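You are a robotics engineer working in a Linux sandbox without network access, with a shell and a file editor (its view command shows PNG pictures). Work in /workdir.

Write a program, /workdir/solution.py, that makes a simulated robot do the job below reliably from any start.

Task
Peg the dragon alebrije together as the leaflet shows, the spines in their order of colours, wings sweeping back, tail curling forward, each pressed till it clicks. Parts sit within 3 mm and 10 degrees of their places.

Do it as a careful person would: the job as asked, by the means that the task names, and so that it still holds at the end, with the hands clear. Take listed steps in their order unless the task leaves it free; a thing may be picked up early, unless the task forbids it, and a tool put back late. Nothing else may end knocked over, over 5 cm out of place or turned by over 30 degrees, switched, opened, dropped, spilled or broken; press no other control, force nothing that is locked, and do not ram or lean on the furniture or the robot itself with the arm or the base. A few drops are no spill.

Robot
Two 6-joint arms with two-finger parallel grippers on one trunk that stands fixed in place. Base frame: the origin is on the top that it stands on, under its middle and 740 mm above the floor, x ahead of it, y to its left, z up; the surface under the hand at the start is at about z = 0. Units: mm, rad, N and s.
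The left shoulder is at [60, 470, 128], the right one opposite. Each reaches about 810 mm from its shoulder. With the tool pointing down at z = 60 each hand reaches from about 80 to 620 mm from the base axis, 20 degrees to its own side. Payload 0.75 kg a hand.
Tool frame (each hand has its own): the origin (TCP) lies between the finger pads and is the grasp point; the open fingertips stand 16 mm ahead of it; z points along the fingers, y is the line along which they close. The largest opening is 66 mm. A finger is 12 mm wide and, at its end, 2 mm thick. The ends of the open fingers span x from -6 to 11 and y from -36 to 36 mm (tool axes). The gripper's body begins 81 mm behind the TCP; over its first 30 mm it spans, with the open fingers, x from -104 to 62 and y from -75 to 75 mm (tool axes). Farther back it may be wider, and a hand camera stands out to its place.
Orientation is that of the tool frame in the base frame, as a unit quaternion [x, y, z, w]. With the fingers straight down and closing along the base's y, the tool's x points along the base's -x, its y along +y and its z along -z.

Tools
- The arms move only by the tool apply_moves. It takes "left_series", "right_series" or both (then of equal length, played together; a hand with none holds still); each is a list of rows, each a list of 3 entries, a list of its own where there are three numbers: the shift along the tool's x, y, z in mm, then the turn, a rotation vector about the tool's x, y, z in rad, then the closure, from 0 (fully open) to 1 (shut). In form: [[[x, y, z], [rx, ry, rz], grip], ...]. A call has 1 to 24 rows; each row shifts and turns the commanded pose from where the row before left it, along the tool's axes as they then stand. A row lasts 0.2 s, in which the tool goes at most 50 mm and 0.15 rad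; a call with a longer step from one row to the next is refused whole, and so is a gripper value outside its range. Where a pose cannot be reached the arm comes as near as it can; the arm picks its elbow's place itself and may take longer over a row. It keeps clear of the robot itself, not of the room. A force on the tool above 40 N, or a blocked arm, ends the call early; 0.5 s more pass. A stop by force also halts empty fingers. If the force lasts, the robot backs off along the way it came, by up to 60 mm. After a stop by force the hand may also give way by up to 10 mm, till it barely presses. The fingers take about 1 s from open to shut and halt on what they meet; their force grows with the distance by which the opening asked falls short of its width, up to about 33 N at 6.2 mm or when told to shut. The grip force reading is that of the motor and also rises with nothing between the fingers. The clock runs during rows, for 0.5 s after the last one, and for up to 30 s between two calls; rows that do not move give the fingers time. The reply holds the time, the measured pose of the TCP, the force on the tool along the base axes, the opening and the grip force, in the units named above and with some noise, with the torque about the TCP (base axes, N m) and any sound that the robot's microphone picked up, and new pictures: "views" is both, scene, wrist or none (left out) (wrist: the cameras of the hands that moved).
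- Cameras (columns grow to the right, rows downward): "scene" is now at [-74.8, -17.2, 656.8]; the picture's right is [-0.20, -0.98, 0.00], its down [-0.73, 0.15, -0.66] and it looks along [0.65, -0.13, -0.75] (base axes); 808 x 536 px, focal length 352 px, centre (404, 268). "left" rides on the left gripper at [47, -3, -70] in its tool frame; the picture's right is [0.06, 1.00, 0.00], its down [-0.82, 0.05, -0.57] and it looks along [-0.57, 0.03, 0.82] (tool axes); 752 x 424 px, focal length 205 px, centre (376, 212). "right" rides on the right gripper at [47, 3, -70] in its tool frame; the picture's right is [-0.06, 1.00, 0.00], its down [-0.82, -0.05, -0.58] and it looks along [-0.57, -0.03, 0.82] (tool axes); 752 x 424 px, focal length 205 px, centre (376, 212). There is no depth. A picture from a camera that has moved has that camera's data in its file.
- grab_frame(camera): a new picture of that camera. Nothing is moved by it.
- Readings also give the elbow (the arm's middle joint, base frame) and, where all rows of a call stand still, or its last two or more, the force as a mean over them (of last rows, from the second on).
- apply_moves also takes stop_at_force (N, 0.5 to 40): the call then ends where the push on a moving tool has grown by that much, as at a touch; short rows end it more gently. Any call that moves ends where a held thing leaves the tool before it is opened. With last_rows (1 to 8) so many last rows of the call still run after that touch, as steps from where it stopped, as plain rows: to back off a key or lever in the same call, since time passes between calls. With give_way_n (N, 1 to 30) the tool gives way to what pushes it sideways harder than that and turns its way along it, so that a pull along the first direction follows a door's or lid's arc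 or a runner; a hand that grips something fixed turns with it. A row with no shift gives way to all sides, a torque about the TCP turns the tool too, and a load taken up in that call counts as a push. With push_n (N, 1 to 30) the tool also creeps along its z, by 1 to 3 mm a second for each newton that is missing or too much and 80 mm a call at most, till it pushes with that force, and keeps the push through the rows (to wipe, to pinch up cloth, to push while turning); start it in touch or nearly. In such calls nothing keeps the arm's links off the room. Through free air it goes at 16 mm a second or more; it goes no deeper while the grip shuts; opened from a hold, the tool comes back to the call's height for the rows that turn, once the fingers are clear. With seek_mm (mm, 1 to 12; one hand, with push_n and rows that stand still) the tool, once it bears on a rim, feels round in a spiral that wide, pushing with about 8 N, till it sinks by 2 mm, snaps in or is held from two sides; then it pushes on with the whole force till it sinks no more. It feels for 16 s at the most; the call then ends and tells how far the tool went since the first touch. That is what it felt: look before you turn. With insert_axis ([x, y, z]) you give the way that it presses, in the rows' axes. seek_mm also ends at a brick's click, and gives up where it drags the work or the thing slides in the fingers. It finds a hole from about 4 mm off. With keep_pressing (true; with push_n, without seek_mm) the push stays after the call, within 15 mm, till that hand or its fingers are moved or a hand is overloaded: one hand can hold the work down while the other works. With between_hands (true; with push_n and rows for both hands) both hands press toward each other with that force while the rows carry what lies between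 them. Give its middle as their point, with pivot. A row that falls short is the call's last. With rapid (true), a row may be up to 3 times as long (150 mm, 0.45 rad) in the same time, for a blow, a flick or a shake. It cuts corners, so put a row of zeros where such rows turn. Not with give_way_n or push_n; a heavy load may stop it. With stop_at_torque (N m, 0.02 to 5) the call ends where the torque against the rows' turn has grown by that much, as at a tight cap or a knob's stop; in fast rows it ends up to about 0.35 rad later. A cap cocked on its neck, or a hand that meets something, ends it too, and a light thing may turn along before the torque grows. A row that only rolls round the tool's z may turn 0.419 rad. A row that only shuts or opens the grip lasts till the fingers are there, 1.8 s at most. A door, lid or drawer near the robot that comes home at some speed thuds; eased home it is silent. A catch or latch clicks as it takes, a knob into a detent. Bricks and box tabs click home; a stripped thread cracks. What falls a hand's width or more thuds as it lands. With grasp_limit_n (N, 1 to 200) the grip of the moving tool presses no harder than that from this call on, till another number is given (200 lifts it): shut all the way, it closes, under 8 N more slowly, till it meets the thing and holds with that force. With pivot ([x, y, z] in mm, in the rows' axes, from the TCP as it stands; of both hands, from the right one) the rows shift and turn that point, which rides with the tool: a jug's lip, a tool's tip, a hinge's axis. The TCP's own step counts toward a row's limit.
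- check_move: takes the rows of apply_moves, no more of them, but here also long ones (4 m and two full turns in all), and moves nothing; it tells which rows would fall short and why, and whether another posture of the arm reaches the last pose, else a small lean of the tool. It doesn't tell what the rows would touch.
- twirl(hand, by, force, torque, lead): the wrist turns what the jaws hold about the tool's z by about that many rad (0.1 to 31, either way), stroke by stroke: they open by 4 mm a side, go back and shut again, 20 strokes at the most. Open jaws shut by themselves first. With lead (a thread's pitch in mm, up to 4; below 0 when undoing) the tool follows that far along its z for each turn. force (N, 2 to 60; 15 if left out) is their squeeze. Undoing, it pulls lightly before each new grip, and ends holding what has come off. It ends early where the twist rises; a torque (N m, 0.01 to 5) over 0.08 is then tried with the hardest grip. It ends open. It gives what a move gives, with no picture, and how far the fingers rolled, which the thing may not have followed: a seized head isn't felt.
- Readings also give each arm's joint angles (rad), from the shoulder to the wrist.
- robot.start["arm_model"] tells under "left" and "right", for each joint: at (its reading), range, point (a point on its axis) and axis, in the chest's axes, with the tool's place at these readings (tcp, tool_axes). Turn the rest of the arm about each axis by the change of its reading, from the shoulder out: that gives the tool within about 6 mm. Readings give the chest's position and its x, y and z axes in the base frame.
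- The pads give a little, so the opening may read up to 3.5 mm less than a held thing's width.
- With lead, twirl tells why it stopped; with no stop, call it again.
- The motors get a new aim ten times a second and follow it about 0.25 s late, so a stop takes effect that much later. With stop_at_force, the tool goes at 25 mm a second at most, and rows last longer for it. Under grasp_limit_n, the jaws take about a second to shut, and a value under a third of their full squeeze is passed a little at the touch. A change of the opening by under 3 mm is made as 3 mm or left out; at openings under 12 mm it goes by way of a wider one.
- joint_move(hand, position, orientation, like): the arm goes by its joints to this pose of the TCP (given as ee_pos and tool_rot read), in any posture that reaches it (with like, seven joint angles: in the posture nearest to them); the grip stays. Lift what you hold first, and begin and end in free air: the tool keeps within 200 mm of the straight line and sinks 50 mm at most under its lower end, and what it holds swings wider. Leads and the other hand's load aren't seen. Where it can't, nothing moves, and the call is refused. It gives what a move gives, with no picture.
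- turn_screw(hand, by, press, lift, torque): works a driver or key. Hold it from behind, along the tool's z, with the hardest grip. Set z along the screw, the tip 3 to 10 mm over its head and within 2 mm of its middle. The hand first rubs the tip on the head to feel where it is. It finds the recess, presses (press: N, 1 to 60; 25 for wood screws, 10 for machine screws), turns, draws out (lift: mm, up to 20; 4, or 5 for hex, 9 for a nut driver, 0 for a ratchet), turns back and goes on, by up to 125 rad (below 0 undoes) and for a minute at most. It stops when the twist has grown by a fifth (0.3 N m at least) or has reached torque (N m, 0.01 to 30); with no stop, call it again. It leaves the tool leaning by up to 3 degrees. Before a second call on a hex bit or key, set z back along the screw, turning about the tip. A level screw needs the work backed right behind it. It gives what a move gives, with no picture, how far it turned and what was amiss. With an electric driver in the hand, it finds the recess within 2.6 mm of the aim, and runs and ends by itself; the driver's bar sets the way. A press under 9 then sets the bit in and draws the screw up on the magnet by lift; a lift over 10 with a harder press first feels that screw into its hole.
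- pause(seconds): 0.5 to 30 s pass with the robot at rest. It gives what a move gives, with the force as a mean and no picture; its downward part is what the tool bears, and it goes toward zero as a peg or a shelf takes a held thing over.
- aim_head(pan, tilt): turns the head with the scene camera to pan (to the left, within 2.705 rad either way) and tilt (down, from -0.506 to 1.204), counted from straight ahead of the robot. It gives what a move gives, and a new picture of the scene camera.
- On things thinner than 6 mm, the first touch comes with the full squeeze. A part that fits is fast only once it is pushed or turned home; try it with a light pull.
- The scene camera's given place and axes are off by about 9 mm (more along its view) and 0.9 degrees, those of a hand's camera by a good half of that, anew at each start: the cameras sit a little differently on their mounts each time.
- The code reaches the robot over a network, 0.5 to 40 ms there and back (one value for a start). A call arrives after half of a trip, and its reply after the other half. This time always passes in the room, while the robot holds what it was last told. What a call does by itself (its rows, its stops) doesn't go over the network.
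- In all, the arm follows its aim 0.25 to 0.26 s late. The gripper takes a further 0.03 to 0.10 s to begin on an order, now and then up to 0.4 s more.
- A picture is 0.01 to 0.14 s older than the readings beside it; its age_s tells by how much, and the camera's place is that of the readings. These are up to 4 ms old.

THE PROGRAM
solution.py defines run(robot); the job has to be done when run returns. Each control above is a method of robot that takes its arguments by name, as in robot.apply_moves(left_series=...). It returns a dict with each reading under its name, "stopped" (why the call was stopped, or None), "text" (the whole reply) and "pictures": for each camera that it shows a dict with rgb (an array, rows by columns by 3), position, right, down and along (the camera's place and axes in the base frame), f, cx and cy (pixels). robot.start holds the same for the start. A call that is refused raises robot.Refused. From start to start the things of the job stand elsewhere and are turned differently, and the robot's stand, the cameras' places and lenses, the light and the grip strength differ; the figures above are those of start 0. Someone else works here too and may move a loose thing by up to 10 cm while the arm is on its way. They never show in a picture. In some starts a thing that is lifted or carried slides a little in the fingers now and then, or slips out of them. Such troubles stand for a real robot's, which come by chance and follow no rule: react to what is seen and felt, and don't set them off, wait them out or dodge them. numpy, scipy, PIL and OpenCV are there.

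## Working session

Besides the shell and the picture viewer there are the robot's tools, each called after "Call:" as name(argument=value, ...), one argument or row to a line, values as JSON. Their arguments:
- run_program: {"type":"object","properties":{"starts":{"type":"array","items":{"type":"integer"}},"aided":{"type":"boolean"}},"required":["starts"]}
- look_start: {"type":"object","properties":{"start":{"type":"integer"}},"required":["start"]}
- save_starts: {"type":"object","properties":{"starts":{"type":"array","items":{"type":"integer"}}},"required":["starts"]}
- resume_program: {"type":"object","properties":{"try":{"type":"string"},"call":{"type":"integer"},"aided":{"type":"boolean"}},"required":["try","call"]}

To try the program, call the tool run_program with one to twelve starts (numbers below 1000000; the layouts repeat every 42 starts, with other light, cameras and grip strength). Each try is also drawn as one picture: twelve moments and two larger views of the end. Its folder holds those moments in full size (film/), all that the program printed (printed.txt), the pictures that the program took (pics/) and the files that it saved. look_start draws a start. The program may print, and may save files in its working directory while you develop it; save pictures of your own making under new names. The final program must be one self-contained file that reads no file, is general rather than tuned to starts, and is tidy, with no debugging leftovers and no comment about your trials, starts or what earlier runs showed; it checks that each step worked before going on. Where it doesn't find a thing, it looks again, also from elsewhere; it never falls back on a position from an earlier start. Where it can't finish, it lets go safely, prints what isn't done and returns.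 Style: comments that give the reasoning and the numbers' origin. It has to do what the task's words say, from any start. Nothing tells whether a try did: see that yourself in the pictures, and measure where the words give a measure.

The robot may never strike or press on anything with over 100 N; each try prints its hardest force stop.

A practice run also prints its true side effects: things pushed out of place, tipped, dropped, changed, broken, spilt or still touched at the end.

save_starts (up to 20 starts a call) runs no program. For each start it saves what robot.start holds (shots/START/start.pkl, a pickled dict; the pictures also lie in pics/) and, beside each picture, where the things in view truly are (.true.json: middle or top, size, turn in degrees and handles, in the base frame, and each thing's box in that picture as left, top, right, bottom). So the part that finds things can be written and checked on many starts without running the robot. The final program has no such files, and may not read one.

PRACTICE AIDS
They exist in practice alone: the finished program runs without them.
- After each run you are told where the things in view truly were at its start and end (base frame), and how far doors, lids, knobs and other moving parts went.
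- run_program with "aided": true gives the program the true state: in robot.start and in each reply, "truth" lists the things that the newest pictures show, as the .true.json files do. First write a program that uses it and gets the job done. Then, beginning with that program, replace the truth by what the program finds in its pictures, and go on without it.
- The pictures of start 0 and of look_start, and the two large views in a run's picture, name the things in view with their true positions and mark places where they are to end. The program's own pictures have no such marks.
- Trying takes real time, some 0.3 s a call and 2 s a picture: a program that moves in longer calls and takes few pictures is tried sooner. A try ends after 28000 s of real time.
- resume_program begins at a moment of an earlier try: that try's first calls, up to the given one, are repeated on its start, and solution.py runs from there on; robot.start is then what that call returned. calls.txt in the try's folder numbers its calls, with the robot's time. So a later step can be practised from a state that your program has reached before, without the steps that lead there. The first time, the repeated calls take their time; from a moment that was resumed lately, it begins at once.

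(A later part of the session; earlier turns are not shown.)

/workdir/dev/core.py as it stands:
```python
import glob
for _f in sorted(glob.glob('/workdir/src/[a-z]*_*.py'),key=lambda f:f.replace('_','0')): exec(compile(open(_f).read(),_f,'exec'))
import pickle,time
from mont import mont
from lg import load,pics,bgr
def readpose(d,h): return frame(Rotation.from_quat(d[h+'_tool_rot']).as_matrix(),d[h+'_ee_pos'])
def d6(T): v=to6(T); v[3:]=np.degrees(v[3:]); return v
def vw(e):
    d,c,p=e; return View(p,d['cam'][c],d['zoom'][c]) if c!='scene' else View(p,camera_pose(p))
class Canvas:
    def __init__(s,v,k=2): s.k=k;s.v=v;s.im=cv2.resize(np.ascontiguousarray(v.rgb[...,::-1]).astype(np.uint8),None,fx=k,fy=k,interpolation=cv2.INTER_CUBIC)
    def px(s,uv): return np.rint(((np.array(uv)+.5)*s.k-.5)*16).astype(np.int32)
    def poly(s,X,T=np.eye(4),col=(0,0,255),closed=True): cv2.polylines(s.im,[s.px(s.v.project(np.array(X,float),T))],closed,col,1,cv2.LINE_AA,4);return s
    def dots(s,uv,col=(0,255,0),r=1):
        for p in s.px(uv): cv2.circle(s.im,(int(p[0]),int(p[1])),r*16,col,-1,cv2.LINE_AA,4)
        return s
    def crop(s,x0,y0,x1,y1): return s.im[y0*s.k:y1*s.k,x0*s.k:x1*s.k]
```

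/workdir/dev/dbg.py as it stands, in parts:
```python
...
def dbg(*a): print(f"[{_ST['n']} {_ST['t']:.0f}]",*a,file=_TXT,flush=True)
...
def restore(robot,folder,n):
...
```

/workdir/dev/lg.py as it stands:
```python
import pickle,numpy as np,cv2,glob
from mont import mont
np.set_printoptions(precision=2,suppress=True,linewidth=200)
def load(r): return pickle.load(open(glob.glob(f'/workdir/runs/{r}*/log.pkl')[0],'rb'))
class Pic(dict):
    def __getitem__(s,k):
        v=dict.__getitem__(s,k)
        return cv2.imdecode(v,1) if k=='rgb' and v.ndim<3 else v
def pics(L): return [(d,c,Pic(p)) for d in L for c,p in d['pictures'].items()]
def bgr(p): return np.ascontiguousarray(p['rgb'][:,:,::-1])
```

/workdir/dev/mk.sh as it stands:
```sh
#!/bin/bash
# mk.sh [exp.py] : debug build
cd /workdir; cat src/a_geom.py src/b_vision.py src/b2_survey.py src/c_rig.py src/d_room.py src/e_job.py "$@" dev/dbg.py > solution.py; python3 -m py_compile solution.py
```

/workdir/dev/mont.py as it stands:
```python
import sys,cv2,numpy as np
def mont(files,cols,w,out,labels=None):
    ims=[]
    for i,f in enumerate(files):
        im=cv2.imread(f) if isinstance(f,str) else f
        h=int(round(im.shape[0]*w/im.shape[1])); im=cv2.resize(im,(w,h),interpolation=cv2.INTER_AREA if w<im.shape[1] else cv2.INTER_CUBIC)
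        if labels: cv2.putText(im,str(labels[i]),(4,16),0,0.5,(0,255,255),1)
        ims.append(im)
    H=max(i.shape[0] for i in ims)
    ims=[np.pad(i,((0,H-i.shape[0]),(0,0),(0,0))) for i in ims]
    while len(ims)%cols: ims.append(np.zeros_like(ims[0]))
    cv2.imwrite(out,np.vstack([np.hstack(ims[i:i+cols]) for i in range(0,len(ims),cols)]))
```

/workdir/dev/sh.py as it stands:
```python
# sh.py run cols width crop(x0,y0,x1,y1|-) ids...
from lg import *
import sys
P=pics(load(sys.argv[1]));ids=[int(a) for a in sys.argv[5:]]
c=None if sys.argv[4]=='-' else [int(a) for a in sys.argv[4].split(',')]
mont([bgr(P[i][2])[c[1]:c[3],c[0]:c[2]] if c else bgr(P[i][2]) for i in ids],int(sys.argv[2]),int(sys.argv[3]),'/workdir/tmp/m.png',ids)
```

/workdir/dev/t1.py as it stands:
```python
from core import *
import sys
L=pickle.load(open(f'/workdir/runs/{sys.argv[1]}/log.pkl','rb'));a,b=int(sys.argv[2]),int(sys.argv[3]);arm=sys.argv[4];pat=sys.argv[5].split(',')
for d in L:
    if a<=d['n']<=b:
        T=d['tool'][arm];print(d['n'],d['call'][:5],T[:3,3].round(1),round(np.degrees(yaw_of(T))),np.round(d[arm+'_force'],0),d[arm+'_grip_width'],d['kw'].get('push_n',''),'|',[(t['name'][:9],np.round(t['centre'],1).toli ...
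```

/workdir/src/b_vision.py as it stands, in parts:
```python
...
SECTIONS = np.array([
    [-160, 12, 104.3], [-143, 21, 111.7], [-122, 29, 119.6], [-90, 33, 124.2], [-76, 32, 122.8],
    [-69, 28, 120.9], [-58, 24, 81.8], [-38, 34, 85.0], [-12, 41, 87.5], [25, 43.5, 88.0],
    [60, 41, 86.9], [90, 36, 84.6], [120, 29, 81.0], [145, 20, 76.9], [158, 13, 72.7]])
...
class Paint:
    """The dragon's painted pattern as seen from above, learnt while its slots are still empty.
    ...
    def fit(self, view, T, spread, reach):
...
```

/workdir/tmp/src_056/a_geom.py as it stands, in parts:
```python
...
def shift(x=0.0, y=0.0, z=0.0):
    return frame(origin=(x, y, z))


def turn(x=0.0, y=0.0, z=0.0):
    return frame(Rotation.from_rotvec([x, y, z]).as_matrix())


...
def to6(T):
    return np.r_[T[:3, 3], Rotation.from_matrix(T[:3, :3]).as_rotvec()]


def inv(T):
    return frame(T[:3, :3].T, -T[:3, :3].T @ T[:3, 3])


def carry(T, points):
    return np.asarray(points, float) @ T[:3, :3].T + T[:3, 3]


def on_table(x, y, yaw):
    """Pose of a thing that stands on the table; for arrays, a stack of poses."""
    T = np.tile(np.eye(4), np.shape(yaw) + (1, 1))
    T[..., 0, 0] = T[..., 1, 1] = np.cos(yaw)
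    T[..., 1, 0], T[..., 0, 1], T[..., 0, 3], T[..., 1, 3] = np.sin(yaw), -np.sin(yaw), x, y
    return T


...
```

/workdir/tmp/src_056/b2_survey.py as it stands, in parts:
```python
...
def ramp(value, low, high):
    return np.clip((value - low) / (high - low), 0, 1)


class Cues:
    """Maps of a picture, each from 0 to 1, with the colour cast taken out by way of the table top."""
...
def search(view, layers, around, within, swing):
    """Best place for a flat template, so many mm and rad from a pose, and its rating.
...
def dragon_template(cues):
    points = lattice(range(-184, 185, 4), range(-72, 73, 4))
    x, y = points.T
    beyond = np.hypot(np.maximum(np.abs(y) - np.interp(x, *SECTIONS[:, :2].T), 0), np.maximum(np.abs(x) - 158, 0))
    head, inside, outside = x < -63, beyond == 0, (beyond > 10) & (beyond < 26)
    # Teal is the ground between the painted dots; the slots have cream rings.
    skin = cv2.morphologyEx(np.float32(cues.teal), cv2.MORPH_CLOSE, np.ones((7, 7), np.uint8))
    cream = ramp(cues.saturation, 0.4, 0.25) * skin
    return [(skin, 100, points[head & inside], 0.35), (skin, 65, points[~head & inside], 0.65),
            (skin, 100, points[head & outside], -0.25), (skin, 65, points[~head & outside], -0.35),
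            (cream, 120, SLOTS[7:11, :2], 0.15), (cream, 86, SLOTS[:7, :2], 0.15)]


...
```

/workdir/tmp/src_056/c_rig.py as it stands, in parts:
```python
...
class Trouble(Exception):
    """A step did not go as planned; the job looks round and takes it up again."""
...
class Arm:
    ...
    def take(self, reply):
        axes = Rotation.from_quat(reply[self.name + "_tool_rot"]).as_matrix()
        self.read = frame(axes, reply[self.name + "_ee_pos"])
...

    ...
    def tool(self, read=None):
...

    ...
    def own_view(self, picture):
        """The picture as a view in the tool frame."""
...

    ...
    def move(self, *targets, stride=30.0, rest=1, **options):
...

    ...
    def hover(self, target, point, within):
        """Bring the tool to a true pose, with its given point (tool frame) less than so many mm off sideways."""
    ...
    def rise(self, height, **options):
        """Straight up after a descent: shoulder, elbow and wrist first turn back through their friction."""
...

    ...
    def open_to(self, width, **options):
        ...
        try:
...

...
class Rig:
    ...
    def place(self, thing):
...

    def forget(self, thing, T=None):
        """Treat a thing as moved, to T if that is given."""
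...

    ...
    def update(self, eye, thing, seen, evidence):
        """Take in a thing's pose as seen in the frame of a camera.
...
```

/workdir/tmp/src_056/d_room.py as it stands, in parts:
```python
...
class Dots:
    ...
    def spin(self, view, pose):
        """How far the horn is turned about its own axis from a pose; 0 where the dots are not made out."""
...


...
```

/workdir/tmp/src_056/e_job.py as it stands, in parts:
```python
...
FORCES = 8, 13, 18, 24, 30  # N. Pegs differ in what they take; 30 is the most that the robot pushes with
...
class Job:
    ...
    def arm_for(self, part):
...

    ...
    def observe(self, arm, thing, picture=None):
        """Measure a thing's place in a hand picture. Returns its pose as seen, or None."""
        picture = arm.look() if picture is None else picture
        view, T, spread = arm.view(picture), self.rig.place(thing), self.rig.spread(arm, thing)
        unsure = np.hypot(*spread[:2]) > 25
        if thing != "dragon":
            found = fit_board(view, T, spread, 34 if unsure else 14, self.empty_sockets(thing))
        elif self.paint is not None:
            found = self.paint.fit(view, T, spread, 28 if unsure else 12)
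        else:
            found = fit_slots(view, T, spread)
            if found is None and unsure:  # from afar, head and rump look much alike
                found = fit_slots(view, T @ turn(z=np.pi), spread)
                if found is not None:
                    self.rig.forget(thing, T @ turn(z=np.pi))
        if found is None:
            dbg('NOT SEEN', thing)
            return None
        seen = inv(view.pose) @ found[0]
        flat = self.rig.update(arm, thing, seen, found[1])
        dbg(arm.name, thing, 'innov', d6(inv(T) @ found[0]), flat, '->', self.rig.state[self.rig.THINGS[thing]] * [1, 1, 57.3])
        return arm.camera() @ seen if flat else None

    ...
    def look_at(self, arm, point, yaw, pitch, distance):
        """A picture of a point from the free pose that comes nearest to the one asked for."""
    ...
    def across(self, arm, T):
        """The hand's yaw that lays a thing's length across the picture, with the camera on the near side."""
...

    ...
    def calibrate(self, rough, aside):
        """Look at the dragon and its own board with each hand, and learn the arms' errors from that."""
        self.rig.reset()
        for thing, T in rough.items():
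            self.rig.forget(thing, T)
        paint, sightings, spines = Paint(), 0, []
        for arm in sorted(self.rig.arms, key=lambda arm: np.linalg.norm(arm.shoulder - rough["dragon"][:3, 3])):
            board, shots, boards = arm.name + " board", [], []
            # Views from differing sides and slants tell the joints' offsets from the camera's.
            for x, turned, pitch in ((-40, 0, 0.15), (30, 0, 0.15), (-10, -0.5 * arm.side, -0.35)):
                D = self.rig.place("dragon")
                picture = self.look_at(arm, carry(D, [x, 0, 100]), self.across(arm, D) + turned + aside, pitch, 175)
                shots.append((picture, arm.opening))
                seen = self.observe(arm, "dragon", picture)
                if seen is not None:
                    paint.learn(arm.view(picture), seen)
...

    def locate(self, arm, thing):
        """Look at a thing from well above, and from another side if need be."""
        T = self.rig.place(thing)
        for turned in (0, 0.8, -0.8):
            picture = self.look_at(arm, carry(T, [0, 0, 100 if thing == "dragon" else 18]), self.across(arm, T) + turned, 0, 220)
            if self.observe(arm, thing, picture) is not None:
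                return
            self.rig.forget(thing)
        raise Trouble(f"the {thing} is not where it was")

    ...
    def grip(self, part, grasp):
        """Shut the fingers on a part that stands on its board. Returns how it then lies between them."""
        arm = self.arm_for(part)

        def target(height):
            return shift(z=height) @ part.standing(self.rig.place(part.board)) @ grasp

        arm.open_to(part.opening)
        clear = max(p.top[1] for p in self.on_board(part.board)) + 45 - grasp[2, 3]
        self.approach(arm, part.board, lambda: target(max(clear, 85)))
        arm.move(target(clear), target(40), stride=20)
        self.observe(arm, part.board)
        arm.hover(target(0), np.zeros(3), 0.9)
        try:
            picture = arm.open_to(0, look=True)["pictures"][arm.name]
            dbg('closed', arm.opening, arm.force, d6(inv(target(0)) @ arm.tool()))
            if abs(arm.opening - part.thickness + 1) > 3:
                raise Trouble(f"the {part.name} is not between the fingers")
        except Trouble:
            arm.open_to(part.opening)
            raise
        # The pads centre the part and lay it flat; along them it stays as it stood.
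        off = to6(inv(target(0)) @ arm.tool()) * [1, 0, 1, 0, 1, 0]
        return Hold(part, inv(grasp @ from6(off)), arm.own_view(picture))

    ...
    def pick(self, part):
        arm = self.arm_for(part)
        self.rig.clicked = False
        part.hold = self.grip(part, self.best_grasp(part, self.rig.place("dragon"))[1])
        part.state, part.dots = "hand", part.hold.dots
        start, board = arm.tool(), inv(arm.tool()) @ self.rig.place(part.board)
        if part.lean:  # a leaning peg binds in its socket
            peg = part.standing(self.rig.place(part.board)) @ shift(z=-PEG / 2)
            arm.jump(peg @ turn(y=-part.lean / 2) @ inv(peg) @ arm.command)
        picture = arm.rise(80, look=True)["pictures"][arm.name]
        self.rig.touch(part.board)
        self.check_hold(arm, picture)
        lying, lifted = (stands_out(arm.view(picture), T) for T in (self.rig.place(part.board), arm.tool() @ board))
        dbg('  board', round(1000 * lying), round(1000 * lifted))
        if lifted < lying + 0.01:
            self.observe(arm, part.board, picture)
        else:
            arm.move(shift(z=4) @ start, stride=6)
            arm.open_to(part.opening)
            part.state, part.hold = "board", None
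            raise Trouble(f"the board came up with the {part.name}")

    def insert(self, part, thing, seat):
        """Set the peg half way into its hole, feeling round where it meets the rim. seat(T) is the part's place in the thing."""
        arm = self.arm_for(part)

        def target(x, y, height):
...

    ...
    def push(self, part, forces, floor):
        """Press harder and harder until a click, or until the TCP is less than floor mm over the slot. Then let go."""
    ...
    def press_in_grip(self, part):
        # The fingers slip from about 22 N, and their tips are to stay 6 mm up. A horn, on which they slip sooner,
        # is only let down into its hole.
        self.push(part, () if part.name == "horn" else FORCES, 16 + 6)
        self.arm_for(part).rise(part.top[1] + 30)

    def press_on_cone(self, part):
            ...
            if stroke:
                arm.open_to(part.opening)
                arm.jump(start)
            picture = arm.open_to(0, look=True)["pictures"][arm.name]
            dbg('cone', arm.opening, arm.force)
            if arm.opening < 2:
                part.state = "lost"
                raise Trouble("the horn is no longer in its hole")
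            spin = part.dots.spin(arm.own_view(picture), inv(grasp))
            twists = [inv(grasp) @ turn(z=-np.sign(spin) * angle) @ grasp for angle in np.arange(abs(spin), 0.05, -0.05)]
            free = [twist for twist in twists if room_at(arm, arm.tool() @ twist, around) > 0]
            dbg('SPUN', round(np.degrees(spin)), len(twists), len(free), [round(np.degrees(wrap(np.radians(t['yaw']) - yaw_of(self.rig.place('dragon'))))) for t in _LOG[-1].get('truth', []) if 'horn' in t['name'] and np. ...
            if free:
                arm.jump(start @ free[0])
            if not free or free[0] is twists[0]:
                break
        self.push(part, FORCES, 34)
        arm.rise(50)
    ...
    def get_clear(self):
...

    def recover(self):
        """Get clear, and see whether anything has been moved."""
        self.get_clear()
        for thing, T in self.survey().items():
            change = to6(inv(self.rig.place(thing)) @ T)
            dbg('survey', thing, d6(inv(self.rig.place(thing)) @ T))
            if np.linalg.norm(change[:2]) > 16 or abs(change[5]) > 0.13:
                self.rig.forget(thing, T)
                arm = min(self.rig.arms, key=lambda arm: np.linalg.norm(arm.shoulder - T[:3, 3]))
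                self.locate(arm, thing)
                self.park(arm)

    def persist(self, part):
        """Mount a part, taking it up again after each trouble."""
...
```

```bash
cd /workdir/dev && cat > rd1.py <<'E'
from core import *
L=pickle.load(open('/workdir/runs/056_start1029/log.pkl','rb'));P=pics(L)
e=P[99];v=vw(e);c=Cues(v);t=[t for t in e[0]['truth'] if 'body' in t['name']][0];T=on_table(*t['centre'][:2],np.radians(t['yaw']))
lay=dragon_template(c);r,F=search(v,lay,T,200,1.2);print(r,d6(inv(T)@F))
cv=Canvas(v,4);out=np.r_[SECTIONS[:,:2],SECTIONS[::-1,:2]*[1,-1]];X=np.c_[out,np.where(out[:,0]<-63,100,65)]
cv.poly(X,T,(255,0,0)).poly(X,F,(0,0,255))
sk=cv2.resize((lay[0][0]*255).astype(np.uint8),None,fx=4,fy=4,interpolation=0)
cv2.imwrite('../tmp/m.png',np.hstack([cv.crop(390,180,530,440),cv2.cvtColor(sk[720:1760,1560:2120],cv2.COLOR_GRAY2BGR)]))
E
python3 rd1.py
```

```text
0.5517131 [28.   -0.49  0.    0.    0.    0.  ]
```

View /workdir/tmp/m.png

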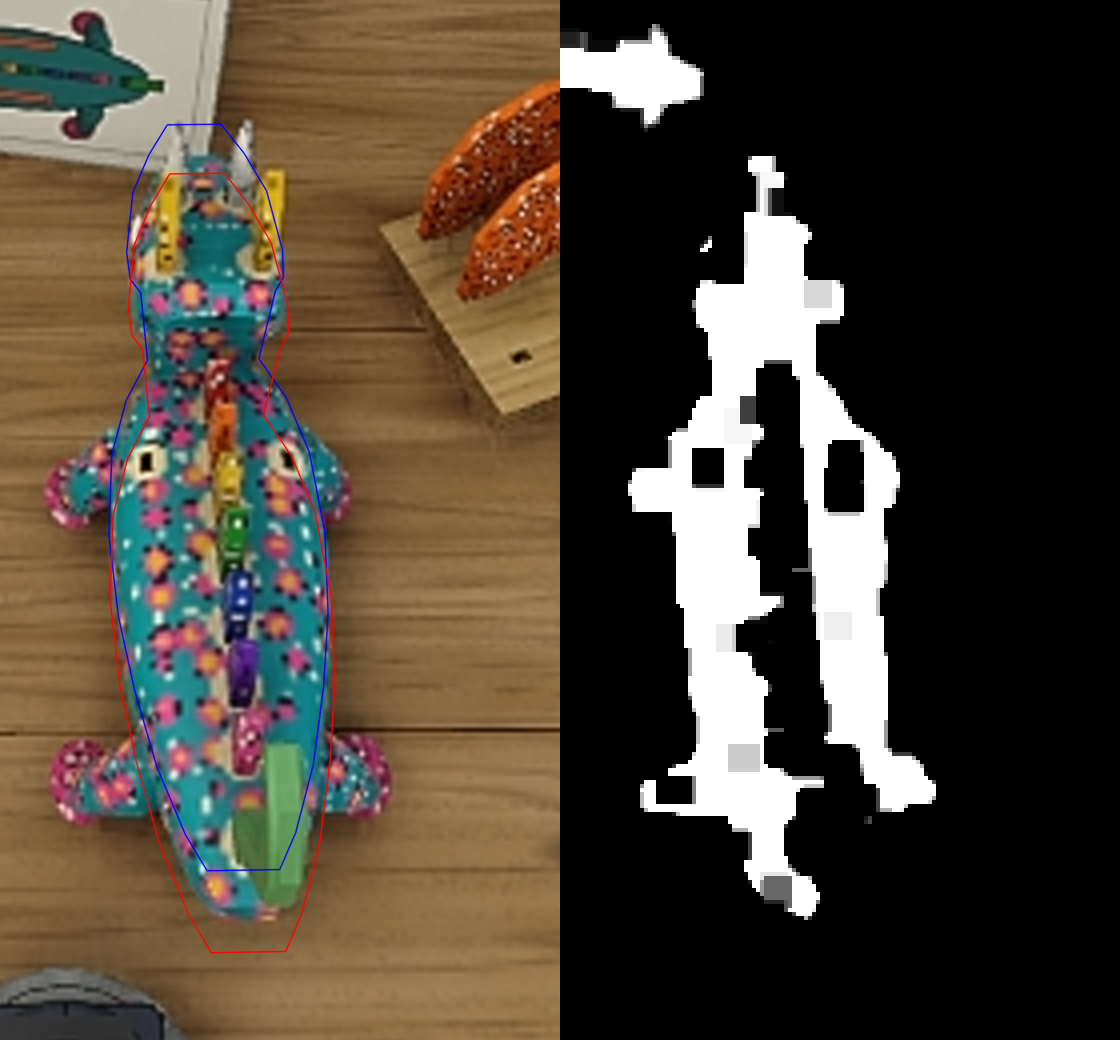

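```bash
cd /workdir/dev && cat > rd2.py <<'E'
from core import *
import core
def tmpl(cues,mode):
    lay=dragon_template(cues)
    if mode==0: return lay
    teal=np.float32(cues.teal)
    if mode==1: skin=cv2.morphologyEx(teal,cv2.MORPH_CLOSE,np.ones((21,21),np.uint8))
    if mode==2: skin=np.minimum(cv2.dilate(cv2.morphologyEx(teal,cv2.MORPH_OPEN,np.ones((2,2))),np.ones((21,21))),1-cues.wood)
    if mode==3: skin=np.minimum(cv2.dilate(cv2.morphologyEx(teal,cv2.MORPH_OPEN,np.ones((2,2))),np.ones((15,15))),cv2.morphologyEx(np.float32(cues.paint),cv2.MORPH_CLOSE,np.ones((7,7))))
    return [(skin,*l[1:]) for l in lay[:4]]+lay[4:]
for f in sorted(glob.glob('/workdir/runs/0[345]*/log.pkl')):
    txt=open(f.replace('log.pkl','dbg.txt')).read()
    if 'survey dragon' not in txt: continue
    L=pickle.load(open(f,'rb'));P=[e for e in pics(L) if e[1]=='scene' and e[0]['kw'].get('pan')==0 and any('body' in t['name'] for t in e[0].get('truth') or [])]
    if len(P)<2: continue
    row=[]
    for e in (P[0],P[-1]):
        v=vw(e);c=Cues(v);t=[t for t in e[0]['truth'] if 'body' in t['name']][0];T=on_table(*t['centre'][:2],np.radians(t['yaw']))
        if e is P[0]:
            bias=[search(v,tmpl(c,m),T,40,.25)[1][:2,3]-T[:2,3] for m in range(4)];continue
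        n=sum(np.linalg.norm(np.array(q['centre'])-t['centre'])<190 and q['centre'][2]>85 for q in e[0]['truth'] if 'leaf' not in q['name'])
        for m in range(4):
            r,F=search(v,tmpl(c,m),T,200,1.2);row.append(f"{r:.2f} {np.round(d6(inv(T)@shift(*-bias[0])@F)[[0,1,5]]).astype(int).tolist()}".ljust(22))
    print(f.split('/')[-2].ljust(14),n,*row)
E
time python3 rd2.py | head -c 4000
```

```text
031_start4     4 0.66 [-6, 1, 0]        0.89 [-6, 1, 0]        0.80 [-6, 1, 0]        0.81 [-6, 1, 0]       
032_start4     13 0.48 [5, -2, 0]        0.87 [5, -2, 0]        0.70 [5, -2, 0]        0.83 [5, -2, 0]       
034_start0     0 0.64 [2, -3, 3]        0.94 [20, -1, 0]       0.82 [22, -4, 0]       0.76 [20, -1, 0]      
034_start1     11 0.37 [-1, 9, -3]       0.67 [-1, 9, -3]       0.71 [-2, 5, -3]       0.68 [-2, 5, -3]      
034_start2     0 0.76 [0, 4, 0]         0.98 [0, 4, 0]         0.89 [0, 4, 0]         0.78 [0, 4, 0]        
034_start5     11 0.57 [5, 6, 3]         0.86 [6, 1, 0]         0.77 [6, -5, 0]        0.88 [12, -4, 0]      
034_start6     13 0.55 [-4, 7, 0]        0.79 [-6, 10, 3]       0.70 [-4, 7, 0]        0.85 [-6, 1, -3]      
035_start0     11 0.53 [11, 12, 7]       0.84 [3, 3, 0]         0.75 [12, -5, 0]       0.78 [6, 0, 0]        
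035_start1     0 0.58 [9, 14, -3]       0.90 [20, 10, 0]       0.72 [-8, 2, 0]        0.66 [-8, 2, 0]       
035_start2     0 0.75 [0, 0, 0]         0.97 [0, 0, 0]         0.89 [3, -2, 0]        0.80 [0, 0, 0]        
036_start0     9 0.57 [6, 11, 3]        0.90 [14, 3, 3]        0.83 [8, -3, 0]        0.84 [3, 3, 0]        
036_start13    7 0.73 [7, 9, 0]         0.95 [7, 5, 0]         0.80 [-2, 12, 0]       0.87 [7, 9, 0]        
036_start16    7 0.58 [-21, -11, -7]    0.93 [-20, 3, 0]       0.83 [-16, 5, 0]       0.83 [-20, 3, 0]      
036_start27    0 0.60 [-6, 5, 0]        0.89 [8, 4, -3]        0.77 [-4, 8, 0]        0.73 [-6, 5, 0]       
036_start37    0 0.79 [0, 0, 0]         0.92 [-3, -2, -3]      0.83 [0, 0, 0]         0.88 [-17, 2, 0]      
036_start8     0 0.66 [-17, 10, 0]      0.92 [3, 12, 0]        0.85 [-17, 10, 0]      0.78 [-17, 10, 0]     
037_start16    8 0.66 [14, 15, -3]      0.81 [24, 8, -3]       0.74 [-11, 12, 0]      0.80 [19, 7, -7]      
037_start27    11 0.55 [36, -10, 0]      0.86 [10, -5, 0]       0.74 [10, -5, 0]       0.80 [11, -9, -3]     
037_start37    0 0.74 [4, 0, 0]         0.97 [-16, -3, -3]     0.78 [4, 0, 0]         0.81 [-4, -4, 0]      
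037_start8     11 0.53 [-22, 11, 3]      0.88 [-10, 13, 0]      0.76 [-13, 10, 0]      0.83 [-13, 10, 0]     
038_start11    6 0.58 [-2, -5, 0]       0.87 [-2, -5, 0]       0.77 [-2, -5, 0]       0.80 [-2, -5, 0]      
038_start14    8 0.61 [3, 3, 0]         0.92 [0, 0, 0]         0.84 [-14, -2, -3]     0.84 [3, -3, -3]      
038_start27    11 0.55 [19, -5, 0]       0.89 [10, -5, 0]       0.75 [10, -5, 0]       0.82 [10, -5, 0]      
038_start9     12 0.53 [-9, 0, 0]        0.92 [5, -2, 3]        0.82 [-5, -7, 0]       0.86 [-5, -7, 0]      
040_start14    7 0.64 [-3, -3, -3]      0.94 [-3, -3, -3]      0.86 [-3, -8, 0]       0.88 [-3, -3, -3]     
041_start19    8 0.54 [30, 8, 0]        0.86 [30, 8, 0]        0.79 [13, -1, 3]       0.77 [9, 0, 3]        
041_start24    11 0.52 [9, 7, 0]         0.94 [8, -1, 0]        0.81 [8, -1, 0]        0.86 [12, 3, 0]       
041_start26    1 0.65 [-3, -8, 0]       0.91 [-6, -5, 0]       0.85 [-20, -2, 0]      0.74 [-6, -5, 0]      
042_start35    9 0.54 [-5, -3, 3]       0.88 [25, 2, 0]        0.75 [3, -5, 3]        0.74 [3, -5, 3]       
042_start38    12 0.55 [-2, 3, 0]        0.92 [-2, 3, 0]        0.80 [-12, -4, 0]      0.88 [0, 0, 0]        
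042_start40    1 0.76 [0, 0, 0]         0.94 [0, 0, 0]         0.83 [0, 0, 0]         0.86 [0, 0, 0]        
043_start40    3 0.73 [0, 0, 0]         0.92 [-18, -2, 3]      0.82 [6, -1, 0]        0.87 [-12, -3, -3]    
052_start1019  7 0.67 [-16, 7, 0]       0.92 [-4, -1, 0]       0.78 [-5, 2, 3]        0.89 [-4, -1, 0]      
056_start1029  12 0.55 [8, -12, 0]       0.82 [8, -12, 0]       0.74 [-12, -8, -3]     0.82 [4, -8, 0]       
056_start1033  6 0.62 [-5, 2, 0]        0.88 [-5, 2, 0]        0.83 [-2, -5, 0]       0.84 [-2, -5, 0]      
real	1m18.309s
user	1m13.599s
sys	0m1.123s
```

```bash
cd /workdir/dev && cat > pr1.py <<'E'
from core import *
import sys,re
rng=np.random.default_rng(0)
def paint_of(f): p=Paint();p.__dict__.update(pickle.load(open(f+'/paint.pkl','rb')));return p
f='/workdir/runs/056_start1029';L=pickle.load(open(f+'/log.pkl','rb'));P=pics(L);pt=paint_of(f)
T=on_table(*P[98][0]['state'][30:33])
for k in (100,101,102):
    v=vw(P[k]);row=[]
    for dx,dy,da in ((0,0,0),(15,5,2),(25,-10,-3),(32,-9,0),(-40,10,3),(45,0,0),(0,35,0),(10,10,7)):
        for reach in (28,50):
            t=time.process_time();r=pt.fit(v,T@on_table(dx,dy,np.radians(da)),np.array([30,30,.8,.005,.005,.2]),reach)
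            row.append('-' if r is None else str(np.round(np.linalg.norm(d6(inv(T)@r[0])[:2]),1)))
        row.append('|')
    print(k,*row,round(time.process_time()-t,1))
E
python3 pr1.py; python3 sh.py 056_start1029 3 500 - 100 101 102
```

```text
100 0.8 0.8 | 0.8 0.8 | 0.8 0.8 | - 0.8 | - 0.8 | - 0.8 | - 0.8 | 0.8 0.8 | 1.4
101 1.1 1.1 | 1.1 1.1 | 1.1 1.1 | - 1.1 | - 1.1 | - 1.1 | - 1.1 | 1.1 1.1 | 1.2
102 1.3 1.3 | 1.3 1.3 | 1.3 1.3 | - 1.3 | - 1.3 | - 1.3 | - 1.3 | 1.3 1.3 | 1.3
```

```bash
cd /workdir/dev && cat > rd3.py <<'E'
exec(open('rd2.py').read().split('for f in sorted')[0])
import sys
seen=set();E=[]
for f in sorted(glob.glob('/workdir/runs/0[345]*/log.pkl'))[::-1]:
    s=int(f.split('/')[-2].split('start')[1])
    if s in seen or s%2!=int(sys.argv[1]): continue
    L=pickle.load(open(f,'rb'));P=[e for e in pics(L) if e[1]=='scene' and e[0]['kw'].get('pan')==0 and e[0]['n']<6 and any('body' in t['name'] for t in e[0].get('truth') or [])]
    if not P: continue
    seen.add(s);e=P[0];v=vw(e);c=Cues(v);t=[t for t in e[0]['truth'] if 'body' in t['name']][0];T=on_table(*t['centre'][:2],np.radians(t['yaw']));row=[]
    for m in (0,3):
        lay=tmpl(c,m);r,F=search(v,lay,on_table(300,0,0),300,np.pi);r2=search(v,lay,T@turn(z=np.pi),60,.3)[0];row+=[r,r-r2,*d6(inv(T)@F)[[0,1,5]]]
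    E.append(row)
E=np.array(E);print(len(E),'\nmin',E.min(0),'\nmax',E.max(0),'\nrms',np.sqrt((E**2).mean(0)))
E
python3 rd3.py 0 & python3 rd3.py 1; wait
```

```text
32 
min [   0.55   -0.01  -18.35  -15.92 -175.86    0.64   -0.01  -19.81  -13.2    -2.37] 
max [  0.8    0.09  23.81  14.84 173.95   0.89   0.1   24.67  14.84 173.95] 
rms [ 0.67  0.05 12.56  9.35 60.34  0.76  0.05 13.72  8.57 42.54]
34 
min [  0.59  -0.01 -19.17 -27.65  -3.86   0.62  -0.01 -20.15 -23.86  -3.92] 
max [  0.78   0.1   25.88  31.31 175.95   0.85   0.09  25.88  31.31 175.95] 
rms [ 0.69  0.04 13.98 10.6  59.6   0.76  0.04 13.89 10.55 51.68]
```

```bash
cd /workdir/dev && cat > ck2.py <<'E'
import re,glob,sys,collections
C=collections.Counter()
for g in sys.argv[1:]:
  for f in sorted(glob.glob(f'/workdir/runs/{g}/dbg.txt')):
    for blk in open(f).read().split('===== ')[1:]:
        name=blk.split('\n')[0].split()[-2];ps=re.findall(r'press (\d+) (\S+) \[(.*?)\] (\S+)',blk)
        if 'snap' not in blk: continue
        if 'passed its limit' in blk:
            print(f.split('/')[-2],name,[(p[0],p[1],p[2].split()[-1]) for p in ps]);C[name,'stop']+=1;continue
        if ps: C[name,'top' if float(ps[-1][3])<1 else 'grip',int(ps[-1][0])]+=1
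for k in sorted(C,key=str): print(*k,C[k],end='; ')
E
python3 ck2.py '047_*' '052_*' '056_*'; cd ..; grep -B12 -A3 "did not make out" runs/056_start1038/dbg.txt | cut -c1-170; grep -h "SPUN" runs/056_*/dbg.txt | cut -d']' -f2- | tr '\n' ';'
```

```text
052_start1019 spine [('8', '5.2', '11.14'), ('13', '5.2', '15.73'), ('18', '5.3', '20.53'), ('24', '7.1', '23.66')]
056_start1029 tail [('8', '3.4', '11.29'), ('13', '3.5', '16.29'), ('18', '3.6', '20.96'), ('24', '7.5', '23.76')]
ear grip 13 25; ear grip 18 15; ear grip 24 18; ear grip 30 1; ear grip 8 13; horn grip 12 7; horn grip 13 11; horn grip 18 31; horn grip 24 7; horn grip 30 2; horn grip 8 14; spine grip 13 45; spine grip 18 69; spine grip 24 72; spine grip 30 7; spine grip 8 42; spine stop 1; spine top 14 1; spine top 18 6; spine top 20 6; spine top 24 1; spine top 25 1; spine top 30 1; tail grip 13 13; tail grip 18 7; tail grip 24 7; tail grip 30 2; tail grip 8 6; tail stop 1; wing grip 13 7; wing grip 18 18; wing grip 24 15; wing grip 30 6; wing grip 8 22; wing top 18 1; wing top 20 1; [6 19] PIC 3 right
[6 19] right dragon innov [-2.    0.23  0.77  0.01  0.27 -0.01] True -> [246.39 -57.44 -86.83]
[7 20]   travel right [ 270.09 -357.54  146.19] room 91 0
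[9 27] PIC 4 right
[9 27] NOT SEEN right board
[10 28]   travel right [ 242.02 -345.05  143.43] room 123 0
[11 33] PIC 5 right
[11 33] NOT SEEN right board
[12 35]   travel right [ 288.1  -269.56  153.62] room 69 0
[13 40] PIC 6 right
[13 40] right right board innov [13.1  33.84  1.81 -0.4  -0.68 -0.74] True -> [ 301.14 -364.34 -101.66]
[13 40]   travel right [ 296.68 -477.5   298.22] room 84 0
[14 44] TROUBLE the right camera did not make out its fingers, its board and the dragon
[15 46] PIC 7 scene
[15 46] rough dragon 0.68 [224. -52.] -87.18083718880655
[15 46] rough left board 0.98 [212. 316.] -69.99210333488185
 SPUN -11 4 4 [-10]; SPUN -14 4 4 [-10]; SPUN -13 4 4 [-7]; SPUN -14 4 4 [-11]; SPUN 13 4 4 [12]; SPUN -4 1 1 [-1]; SPUN -4 1 1 [-2]; SPUN -9 3 3 [-7]; SPUN -16 5 5 [-11]; SPUN -17 6 6 [-11]; SPUN -21 7 7 [-15]; SPUN -6 1 1 [-5]; SPUN -14 4 4 [-10]; SPUN -7 2 2 [-8]; SPUN -4 1 1 [-1]; SPUN 0 0 0 [0]; SPUN -1 0 0 [-1]; SPUN 0 0 0 [1]; SPUN -3 0 0 [2]; SPUN 0 0 0 [0]; SPUN -3 0 0 [1]; SPUN -1 0 0 [0]; SPUN -11 4 4 [-7]; SPUN -9 3 3 [-6];
```

```bash
cd /workdir; grep -B10 -A22 "passed its limit" runs/056_start1033/dbg.txt | grep -v "PIC\|rough\|survey" | cut -c1-150 | head -36; grep "rough right\|changed right" runs/056_start1038/dbg.txt | head; cd dev; python3 t1.py 056_start1038 3 4 right "wing dry" | cut -c1-200;  python3 t1.py 056_start1038 9 13 right "wing dry" | cut -c1-200
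```

```text
[230 344] left dragon innov [-0.07 -0.12 -0.24  0.03  0.07  0.03] True -> [280.52  19.59 153.26]
[232 347]   held 0.95 [0. 0.] [ 0. -0.  0.] 6.8
[232 347] left dragon innov [-0.3   0.03 -0.2   0.04  0.11 -0.03] True -> [280.57  19.58 153.24]
[240 353]   hover [[-0.6, 0.2, -3.8], [-0.5, 0.3, -3.7], [0.8, -0.1, 0.5], [0.0, -0.6, 0.9]] [0.39 0.09 0.29]
[243 355] PECK purple spine (0, 0) 4 [-3.11  3.69  3.6   5.79  4.1   8.1   4.4 ]
[244 357]   press 8 3.7 [-0.48 -0.94 11.3 ] 6.8
[245 359]   press 13 3.7 [-0.76 -0.39 16.49] 6.8
[246 360]   press 18 3.9 [-1.86  2.07 20.49] 6.8
[247 362]   press 24 5.9 [-2.44  3.95 24.6 ] 6.8
[248 364] REPLY stopped in row 6 (left hand): the force on the tool passed its limit at 44 N (the readings are from after the stop); the commanded pos
[249 365] TROUBLE the left arm was stopped (stopped in row 6 (left hand): the force on the tool passed its limit at 44 N (the readings are from after 
[249 365] ===== purple spine slot
[249 365]   travel left [282.49 476.18 297.98] room 109 0
[253 376]   travel left [204.41  70.65 171.22] room 106 0
[255 384] left dragon innov [-2.39  1.   -0.03  0.02  0.04  0.4 ] True -> [282.14  17.76 153.64]
[260 388]   hover [[0.1, 1.0, -0.4], [0.2, 0.2, 0.8]] [-0.16 -0.24  0.01]
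[261 390]   press 8 4.8 [ 1.31 -4.57 11.17] 0.0
[262 392]   press 13 5.0 [ 1.55 -5.74 15.92] 0.0
[263 394]   press 18 5.1 [ 0.14 -3.59 20.6 ] 0.0
[264 395] REPLY None ['heard: snap']
[264 395]   press 24 5.3 [-1.54  0.58 28.29] 0.0
[268 398] ===== pink spine board
[268 398] room pink spine 65
[269 400]   travel left [223.45 255.91 123.89] room 106 0
[3 7] rough right board 0.85 [ 268. -348.] -100.93182427194633
[15 46] rough right board 0.85 [ 272. -356.] -100.93182427194633
[37 120] rough right board 0.84 [ 268. -348.] -100.93182427194633
[37 120] changed right board 0.0
3 aim_h [ 291.5 -470.   296.8] -180 [6. 0. 5.] 66.0  | [('wing dryi', [304.0, -369.0, 9.0], -102.0, 0)]
4 apply [231.5  -8.9 187.1] -177 [ 8. 19.  5.] 66.0  | []
9 apply [ 269.5 -350.1  152.4] 79 [ 1. -0.  4.] 66.0  | [('wing dryi', [304.0, -369.0, 9.0], -102.0, 0)]
10 apply [ 268.5 -349.4  151.9] 79 [0. 1. 3.] 40.0  | [('wing dryi', [304.0, -369.0, 9.0], -102.0, 0)]
11 apply [ 231.9 -341.   147.4] 169 [0. 0. 4.] 40.0  | [('wing dryi', [304.0, -369.0, 9.0], -102.0, 0)]
12 apply [ 232.  -341.2  147.3] 169 [-1. -1.  0.] 66.0  | [('wing dryi', [304.0, -369.0, 9.0], -102.0, 0)]
13 apply [ 285.2 -262.6  157.8] 79 [1. 1. 4.] 66.0  | [('wing dryi', [304.0, -369.0, 9.0], -102.0, 0)]
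```

```bash
cd /workdir/dev && cat > rb1.py <<'E'
import re,glob,sys,numpy as np
np.set_printoptions(precision=1,suppress=True,linewidth=200)
R=[]
for f in sorted(glob.glob('/workdir/runs/0[45]*/dbg.txt')):
    t=open(f).read().split('=====')[0]
    if 'TROUBLE' in t: print(f,'TROUBLE',t.count('TROUBLE'))
    t=t.split('changed')[0];e=[]
    try:
        for th in('dragon','left board','right board'):
            r=np.array(re.search(rf'rough {th} \S+ \[(.*?)\]',t).group(1).split(),float);h=np.array(re.findall(rf'{th} innov .* -> \[(.*?)\]',t)[0].split(),float)[:2];e+=[*(r-h)]
    except Exception: continue
    if np.hypot(*e[:2])<50: R.append(e)
R=np.array(R);print(len(R),R.mean(0),R.std(0))
for g in(0,.5,.7,1):
    d=np.r_[R[:,2:4]-g*R[:,:2],R[:,4:6]-g*R[:,:2]];n=np.sort(np.linalg.norm(d,axis=1));print(g,np.sqrt((n**2).mean()).round(1),n[-6:])
E
python3 rb1.py; cat > ck3.py <<'E'
import re,glob,sys
for f in sorted(glob.glob('/workdir/runs/0[45]*/dbg.txt')):
    if int(f.split('/')[-2][:3])<45: continue
    for blk in open(f).read().split('===== ')[1:]:
        name=blk.split('\n')[0].split()[-2];ps=re.findall(r'press (\d+) (\S+) \[(.*?)\] (\S+)',blk)
        g=[p for p in ps if float(p[3])>1];tp=[p for p in ps if float(p[3])<1]
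        if name!='horn' and g and (g[-1][0]=='30' or tp) and len(g)>2: print(f.split('/')[-2][:3]+f.split('start')[1][:-8].rjust(5),name,[round(float(b[1])-float(a[1]),1) for a,b in zip(g[1:],g[2:])],'TOP '+tp[-1][0] if tp else 'click')
E
python3 ck3.py | sort -k3,3 | head -50
```

```text
/workdir/runs/056_start1038/dbg.txt TROUBLE 1
65 [-6.3 -0.1  0.8  0.9 -3.7  0.8] [13.  13.  10.9 12.5 11.4 13.3]
0 17.3 [29.4 29.4 30.  32.3 36.9 42.7]
0.5 14.1 [27.7 29.2 31.1 31.2 37.5 39.6]
0.7 14.6 [26.5 28.  29.6 32.  42.1 44.6]
1 17.0 [28.6 30.3 30.9 33.1 49.7 52.4]
047    4 ear [0.2, 6.0, 14.9] click
047    0 spine [0.2, 3.3] TOP 30
047    1 spine [0.1, 0.9, 4.3] click
047    5 spine [0.3, 4.6] TOP 20
047   36 spine [0.1, 2.5] TOP 25
047   40 spine [0.0, 0.2, 3.6] click
052 1019 spine [0.2, 3.9] TOP 20
052 1019 spine [0.6, 3.0] TOP 20
052 1022 spine [0.4] TOP 20
052 1026 spine [0.4] TOP 20
052 1027 spine [0.0, 0.2, 5.1] click
056 1030 spine [0.2] TOP 18
056 1033 spine [0.3, 2.1] TOP 18
056 1035 spine [0.1, 2.1, 6.9] click
056 1035 spine [0.2, 1.7, 6.6] click
056 1035 spine [0.2, 2.2] TOP 18
056 1035 spine [0.3, 2.3] TOP 18
056 1036 spine [0.2, 0.2, 3.5] click
056 1040 spine [0.1, 0.7, 5.2] click
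056 1030 tail [0.0, 2.7, 2.6] click
056 1034 tail [0.1, 1.9, 4.8] click
047    5 wing [0.2, 3.7, 13.7] TOP 20
047   41 wing [0.1, 3.1, 11.6] click
052 1016 wing [0.2, 0.4, 4.8] click
052 1017 wing [0.1, 3.4, 13.5] click
052 1020 wing [0.0, 2.9, 10.3] click
052 1020 wing [0.1, 3.9, 13.6] click
056 1037 wing [0.0, 1.3, 9.5] TOP 18
056 1037 wing [0.0, 2.3, 8.9] click
```

```bash
cd /workdir && python3 - <<'E'
import re
def sub(f,a,b):
    s=open(f).read();assert s.count(a)==1,(f,a,s.count(a));open(f,'w').write(s.replace(a,b))
J='src/e_job.py'
sub('src/b2_survey.py','''    # Teal is the ground between the painted dots; the slots have cream rings.
    skin = cv2.morphologyEx(np.float32(cues.teal), cv2.MORPH_CLOSE, np.ones((7, 7), np.uint8))
    cream = ramp(cues.saturation, 0.4, 0.25) * skin
''','''    # Teal is the ground; the dots and the mounted parts are other paint close to it. The slots have cream rings.
    teal, paint = (cv2.morphologyEx(np.float32(cue), cv2.MORPH_CLOSE, np.ones((7, 7))) for cue in (cues.teal, cues.paint))
    patches = cv2.morphologyEx(np.float32(cues.teal), cv2.MORPH_OPEN, np.ones((2, 2)))
    skin, cream = np.minimum(paint, cv2.dilate(patches, np.ones((15, 15)))), ramp(cues.saturation, 0.4, 0.25) * teal
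''')
sub(J,'28 if unsure else 12','50 if unsure else 12')
sub(J,'''    def locate(self, arm, thing):
        """Look at a thing from well above, and from another side if need be."""
        T = self.rig.place(thing)
        for turned in (0, 0.8, -0.8):
            picture = self.look_at(arm, carry(T, [0, 0, 100 if thing == "dragon" else 18]), self.across(arm, T) + turned, 0, 220)
            if self.observe(arm, thing, picture) is not None:
                return
            self.rig.forget(thing)
        raise''','''    def locate(self, arm, thing, *guesses):
        """Look for a thing from well above, and from other sides if need be: at the guessed places, then at its own."""
        places = [*guesses, self.rig.place(thing)]
        point = carry(places[0], [0, 0, 100 if thing == "dragon" else 18])
        for turned in (0, 0.8, -0.8):
            picture = self.look_at(arm, point, self.across(arm, places[0]) + turned, 0, 220)
            for T in places:
                self.rig.forget(thing, T)
                if self.observe(arm, thing, picture) is not None:
                    return
        raise''')
sub(J,'''                self.rig.forget(thing, T)
                arm = min(self.rig.arms, key=lambda arm: np.linalg.norm(arm.shoulder - T[:3, 3]))
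                self.locate(arm, thing)
''','''                arm = min(self.rig.arms, key=lambda arm: np.linalg.norm(arm.shoulder - T[:3, 3]))
                self.locate(arm, thing, T)
''')
sub(J,'''        self.observe(arm, part.board)
        arm.hover(target(0), np.zeros(3), 0.9)
''','''        before = target(0)
        self.observe(arm, part.board)
        if np.linalg.norm(to6(inv(before) @ target(0)) * [1, 1, 0, 0, 0, 100]) > 4:  # a twisted peg would jam
            raise Trouble(f"two looks at the {part.board} do not agree")
        arm.hover(target(0), np.zeros(3), 0.9)
''')
sub(J,'''        if lifted < lying + 0.01:
            self.observe(arm, part.board, picture)
        else:
            arm.move(shift(z=4) @ start, stride=6)
            arm.open_to(part.opening)
            part.state, part.hold = "board", None
            raise Trouble(f"the board came up with the {part.name}")
''','''        if lifted < lying + 0.01:
            self.observe(arm, part.board, picture)
            return
        arm.move(shift(z=4) @ start, stride=6)
        self.rig.forget(part.board)
        # Where the board has dropped off on the way down, the peg now stands on top of it, and the part is kept.
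        if arm.tool()[2, 3] < start[2, 3] + 9:
            arm.open_to(part.opening)
            part.state, part.hold = "board", None
        raise Trouble(f"the board came up with the {part.name}")
''')
sub(J,'''        # The fingers slip from about 22 N, and their tips are to stay 6 mm up. A horn, on which they slip sooner,
        # is only let down into its hole.
        self.push(part, () if part.name == "horn" else FORCES, 16 + 6)
''','''        # The fingers begin to slip at about 24 N, and their tips are to stay 6 mm up. A horn, on which they slip
        # sooner, is only let down into its hole.
        self.push(part, () if part.name == "horn" else FORCES[:-1], 16 + 6)
''')
sub(J,'''            spin = part.dots.spin(arm.own_view(picture), inv(grasp))
''','''            spin = 0.8 * part.dots.spin(arm.own_view(picture), inv(grasp))  # a little less, so as not to overshoot
''')
E
cat > dev/r3.py <<'E'
def run(robot):
    import glob,re
    for f in glob.glob('/workdir/runs/056_*/dbg.txt'):
        folder=f.split('/')[-2]
        n,t=[int(x) for x in re.search(r'\[(\d+) (\d+)\] ===== ear',open(f).read()).groups()]
        d=_pk.load(open(f'/workdir/runs/{folder}/snap_{n}.pkl','rb'))
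        if abs(t-robot.start['time'])<3 and np.abs(d['arms'][1]['read'][:3,3]-robot.start['right_ee_pos']).max()<6: break
    else: print('no match');return
    job=restore(robot,folder+'/',n)
    for a in job.rig.arms: a.take(robot.start)
    def pig(part):
        job.push(part,(6,),22);job.arm_for(part).rise(part.top[1]+30)
    job.press_in_grip=pig
    for p in job.parts[9:]: job.persist(p)
    job.get_clear()
    job.recover()
    T=job.rig.place('dragon');job.locate(job.right,'dragon',T@shift(35,10));job.get_clear()
    print([p.state for p in job.parts[9:]])
E
bash dev/mk.sh dev/r3.py; for s in 1029 1030 1031 1034 1039; do grep -m1 "===== ear" runs/056_start$s/dbg.txt; done
```

```text
[407 610] ===== ear board
[466 674] ===== ear board
[409 570] ===== ear board
[548 740] ===== ear board
[391 568] ===== ear board
```

Call:
resume_program(
  try="056_start1029",
  call=407,
  aided=true,
)

```text
start 1029: the program ran to its end; ended at 611 s after 0 calls; force stops 0; side effects: dragon body is still touched; picture: runs/057_start1029/film.png
truly, at the start (base frame, mm): dragon body middle [228.0, 88.0, 62.0], turned -131.0 degrees; red spine middle [322.0, 463.0, 28.0], turned -90.0 degrees; orange spine middle [262.0, 438.0, 31.0], turned -90.0 degrees; yellow spine middle [322.0, 363.0, 34.0], turned -90.0 degrees; green spine middle [261.0, 338.0, 35.0], turned -90.0 degrees; blue spine middle [262.0, 488.0, 34.0], turned -90.0 degrees; purple spine middle [322.0, 413.0, 31.0], turned -90.0 degrees; pink spine middle [262.0, 388.0, 28.0], turned -90.0 degrees; white horn middle [369.0, -312.0, 34.0], turned -69.0 degrees; yellow ear middle [333.0, -219.0, 39.0], turned -69.0 degrees; orange wing middle [382.0, -234.0, 56.0], turned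 -69.0 degrees; white horn middle [387.0, -359.0, 34.0], turned -69.0 degrees; yellow ear middle [351.0, -265.0, 39.0], turned -69.0 degrees; orange wing middle [419.0, -220.0, 56.0], turned -69.0 degrees; green tail middle [445.0, -328.0, 63.0], turned -69.0 degrees; spine drying board middle [292.0, 413.0, 9.0], turned -90.0 degrees
truly, at the end (base frame, mm): dragon body middle [222.0, -62.0, 62.0], turned -177.0 degrees; red spine middle [260.0, -59.0, 96.0], turned -177.0 degrees; orange spine middle [235.0, -61.0, 101.0], turned -177.0 degrees; yellow spine middle [211.0, -62.0, 104.0], turned -177.0 degrees; green spine middle [186.0, -64.0, 105.0], turned -177.0 degrees; blue spine middle [162.0, -65.0, 103.0], turned -177.0 degrees; purple spine middle [137.0, -66.0, 99.0], turned -177.0 degrees; pink spine middle [113.0, -68.0, 94.0], turned -177.0 degrees; white horn middle [344.0, -68.0, 137.0], turned -175.0 degrees; yellow ear middle [333.0, -219.0, 39.0], turned -69.0 degrees; orange wing middle [382.0, -234.0, 56.0], turned -69.0 degrees; white horn middle [343.0, -41.0, 137.0], turned -172.0 degrees; yellow ear middle [351.0, -266.0, 39.0], turned -69.0 degrees; orange wing middle [419.0, -220.0, 56.0], turned -69.0 degrees; green tail middle [445.0, -328.0, 63.0], turned -69.0 degrees; leaflet middle [587.0, 113.0, 133.0], turned -100.0 degrees

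    try: _run(robot)
         ~~~~^^^^^^^
  File "solution.py", line 1902, in run
    for p in job.parts[9:]: job.persist(p)
                            ~~~~~~~~~~~^^^
  File "solution.py", line 1858, in persist
    self.mount(part)
    ~~~~~~~~~~^^^^^^
  File "solution.py", line 1951, in _m
    snapshot(self,_ST['n']);return _mount(self,part)
    ~~~~~~~~^^^^^^^^^^^^^^^
  File "solution.py", line 1936, in snapshot
    job.rig.robot=r;_pk.dump(d,open(f'snap_{tag}.pkl','wb'))
                    ~~~~~~~~^^^^^^^^^^^^^^^^^^^^^^^^^^^^^^^^
AttributeError: Can't get local object 'run.<locals>.pig'
```

Call:
resume_program(
  try="056_start1030",
  call=466,
  aided=true,
)

```text
start 1030: the program ran to its end; ended at 674 s after 0 calls; force stops 0; side effects: dragon body is still touched; picture: runs/058_start1030/film.png
truly, at the start (base frame, mm): dragon body middle [238.0, 2.0, 62.0], turned -116.0 degrees; red spine middle [427.0, 376.0, 28.0], turned -100.0 degrees; orange spine middle [363.0, 362.0, 31.0], turned -100.0 degrees; yellow spine middle [410.0, 278.0, 34.0], turned -100.0 degrees; green spine middle [346.0, 264.0, 35.0], turned -100.0 degrees; blue spine middle [372.0, 411.0, 34.0], turned -100.0 degrees; purple spine middle [418.0, 327.0, 31.0], turned -100.0 degrees; pink spine middle [355.0, 313.0, 28.0], turned -100.0 degrees; white horn middle [282.0, -374.0, 34.0], turned -80.0 degrees; yellow ear middle [265.0, -276.0, 39.0], turned -80.0 degrees; orange wing middle [310.0, -301.0, 56.0], turned -80.0 degrees; white horn middle [291.0, -424.0, 34.0], turned -80.0 degrees; yellow ear middle [274.0, -325.0, 39.0], turned -80.0 degrees; orange wing middle [350.0, -294.0, 56.0], turned -80.0 degrees; green tail middle [353.0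, -405.0, 63.0], turned -80.0 degrees; leaflet middle [535.0, -55.0, 133.0], turned -90.0 degrees
truly, at the end (base frame, mm): dragon body middle [222.0, -51.0, 62.0], turned -174.0 degrees; red spine middle [259.0, -47.0, 96.0], turned -174.0 degrees; orange spine middle [235.0, -49.0, 101.0], turned -174.0 degrees; yellow spine middle [210.0, -52.0, 104.0], turned -174.0 degrees; green spine middle [186.0, -54.0, 105.0], turned -174.0 degrees; blue spine middle [162.0, -57.0, 103.0], turned -174.0 degrees; purple spine middle [137.0, -59.0, 99.0], turned -174.0 degrees; pink spine middle [113.0, -62.0, 94.0], turned -174.0 degrees; white horn middle [344.0, -52.0, 137.0], turned -170.0 degrees; yellow ear middle [266.0, -276.0, 39.0], turned -80.0 degrees; orange wing middle [311.0, -301.0, 56.0], turned -80.0 degrees; white horn middle [341.0, -25.0, 137.0], turned -171.0 degrees; yellow ear middle [275.0, -326.0, 39.0], turned -80.0 degrees; orange wing middle [350.0, -294.0, 56.0], turned -80.0 degrees; green tail middle [355.0, -405.0, 63.0], turned -80.0 degrees; leaflet middle [535.0, -55.0, 133.0], turned -90.0 degrees

    try: _run(robot)
         ~~~~^^^^^^^
  File "solution.py", line 1902, in run
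    for p in job.parts[9:]: job.persist(p)
                            ~~~~~~~~~~~^^^
  File "solution.py", line 1858, in persist
    self.mount(part)
    ~~~~~~~~~~^^^^^^
  File "solution.py", line 1951, in _m
    snapshot(self,_ST['n']);return _mount(self,part)
    ~~~~~~~~^^^^^^^^^^^^^^^
  File "solution.py", line 1936, in snapshot
    job.rig.robot=r;_pk.dump(d,open(f'snap_{tag}.pkl','wb'))
                    ~~~~~~~~^^^^^^^^^^^^^^^^^^^^^^^^^^^^^^^^
AttributeError: Can't get local object 'run.<locals>.pig'
```

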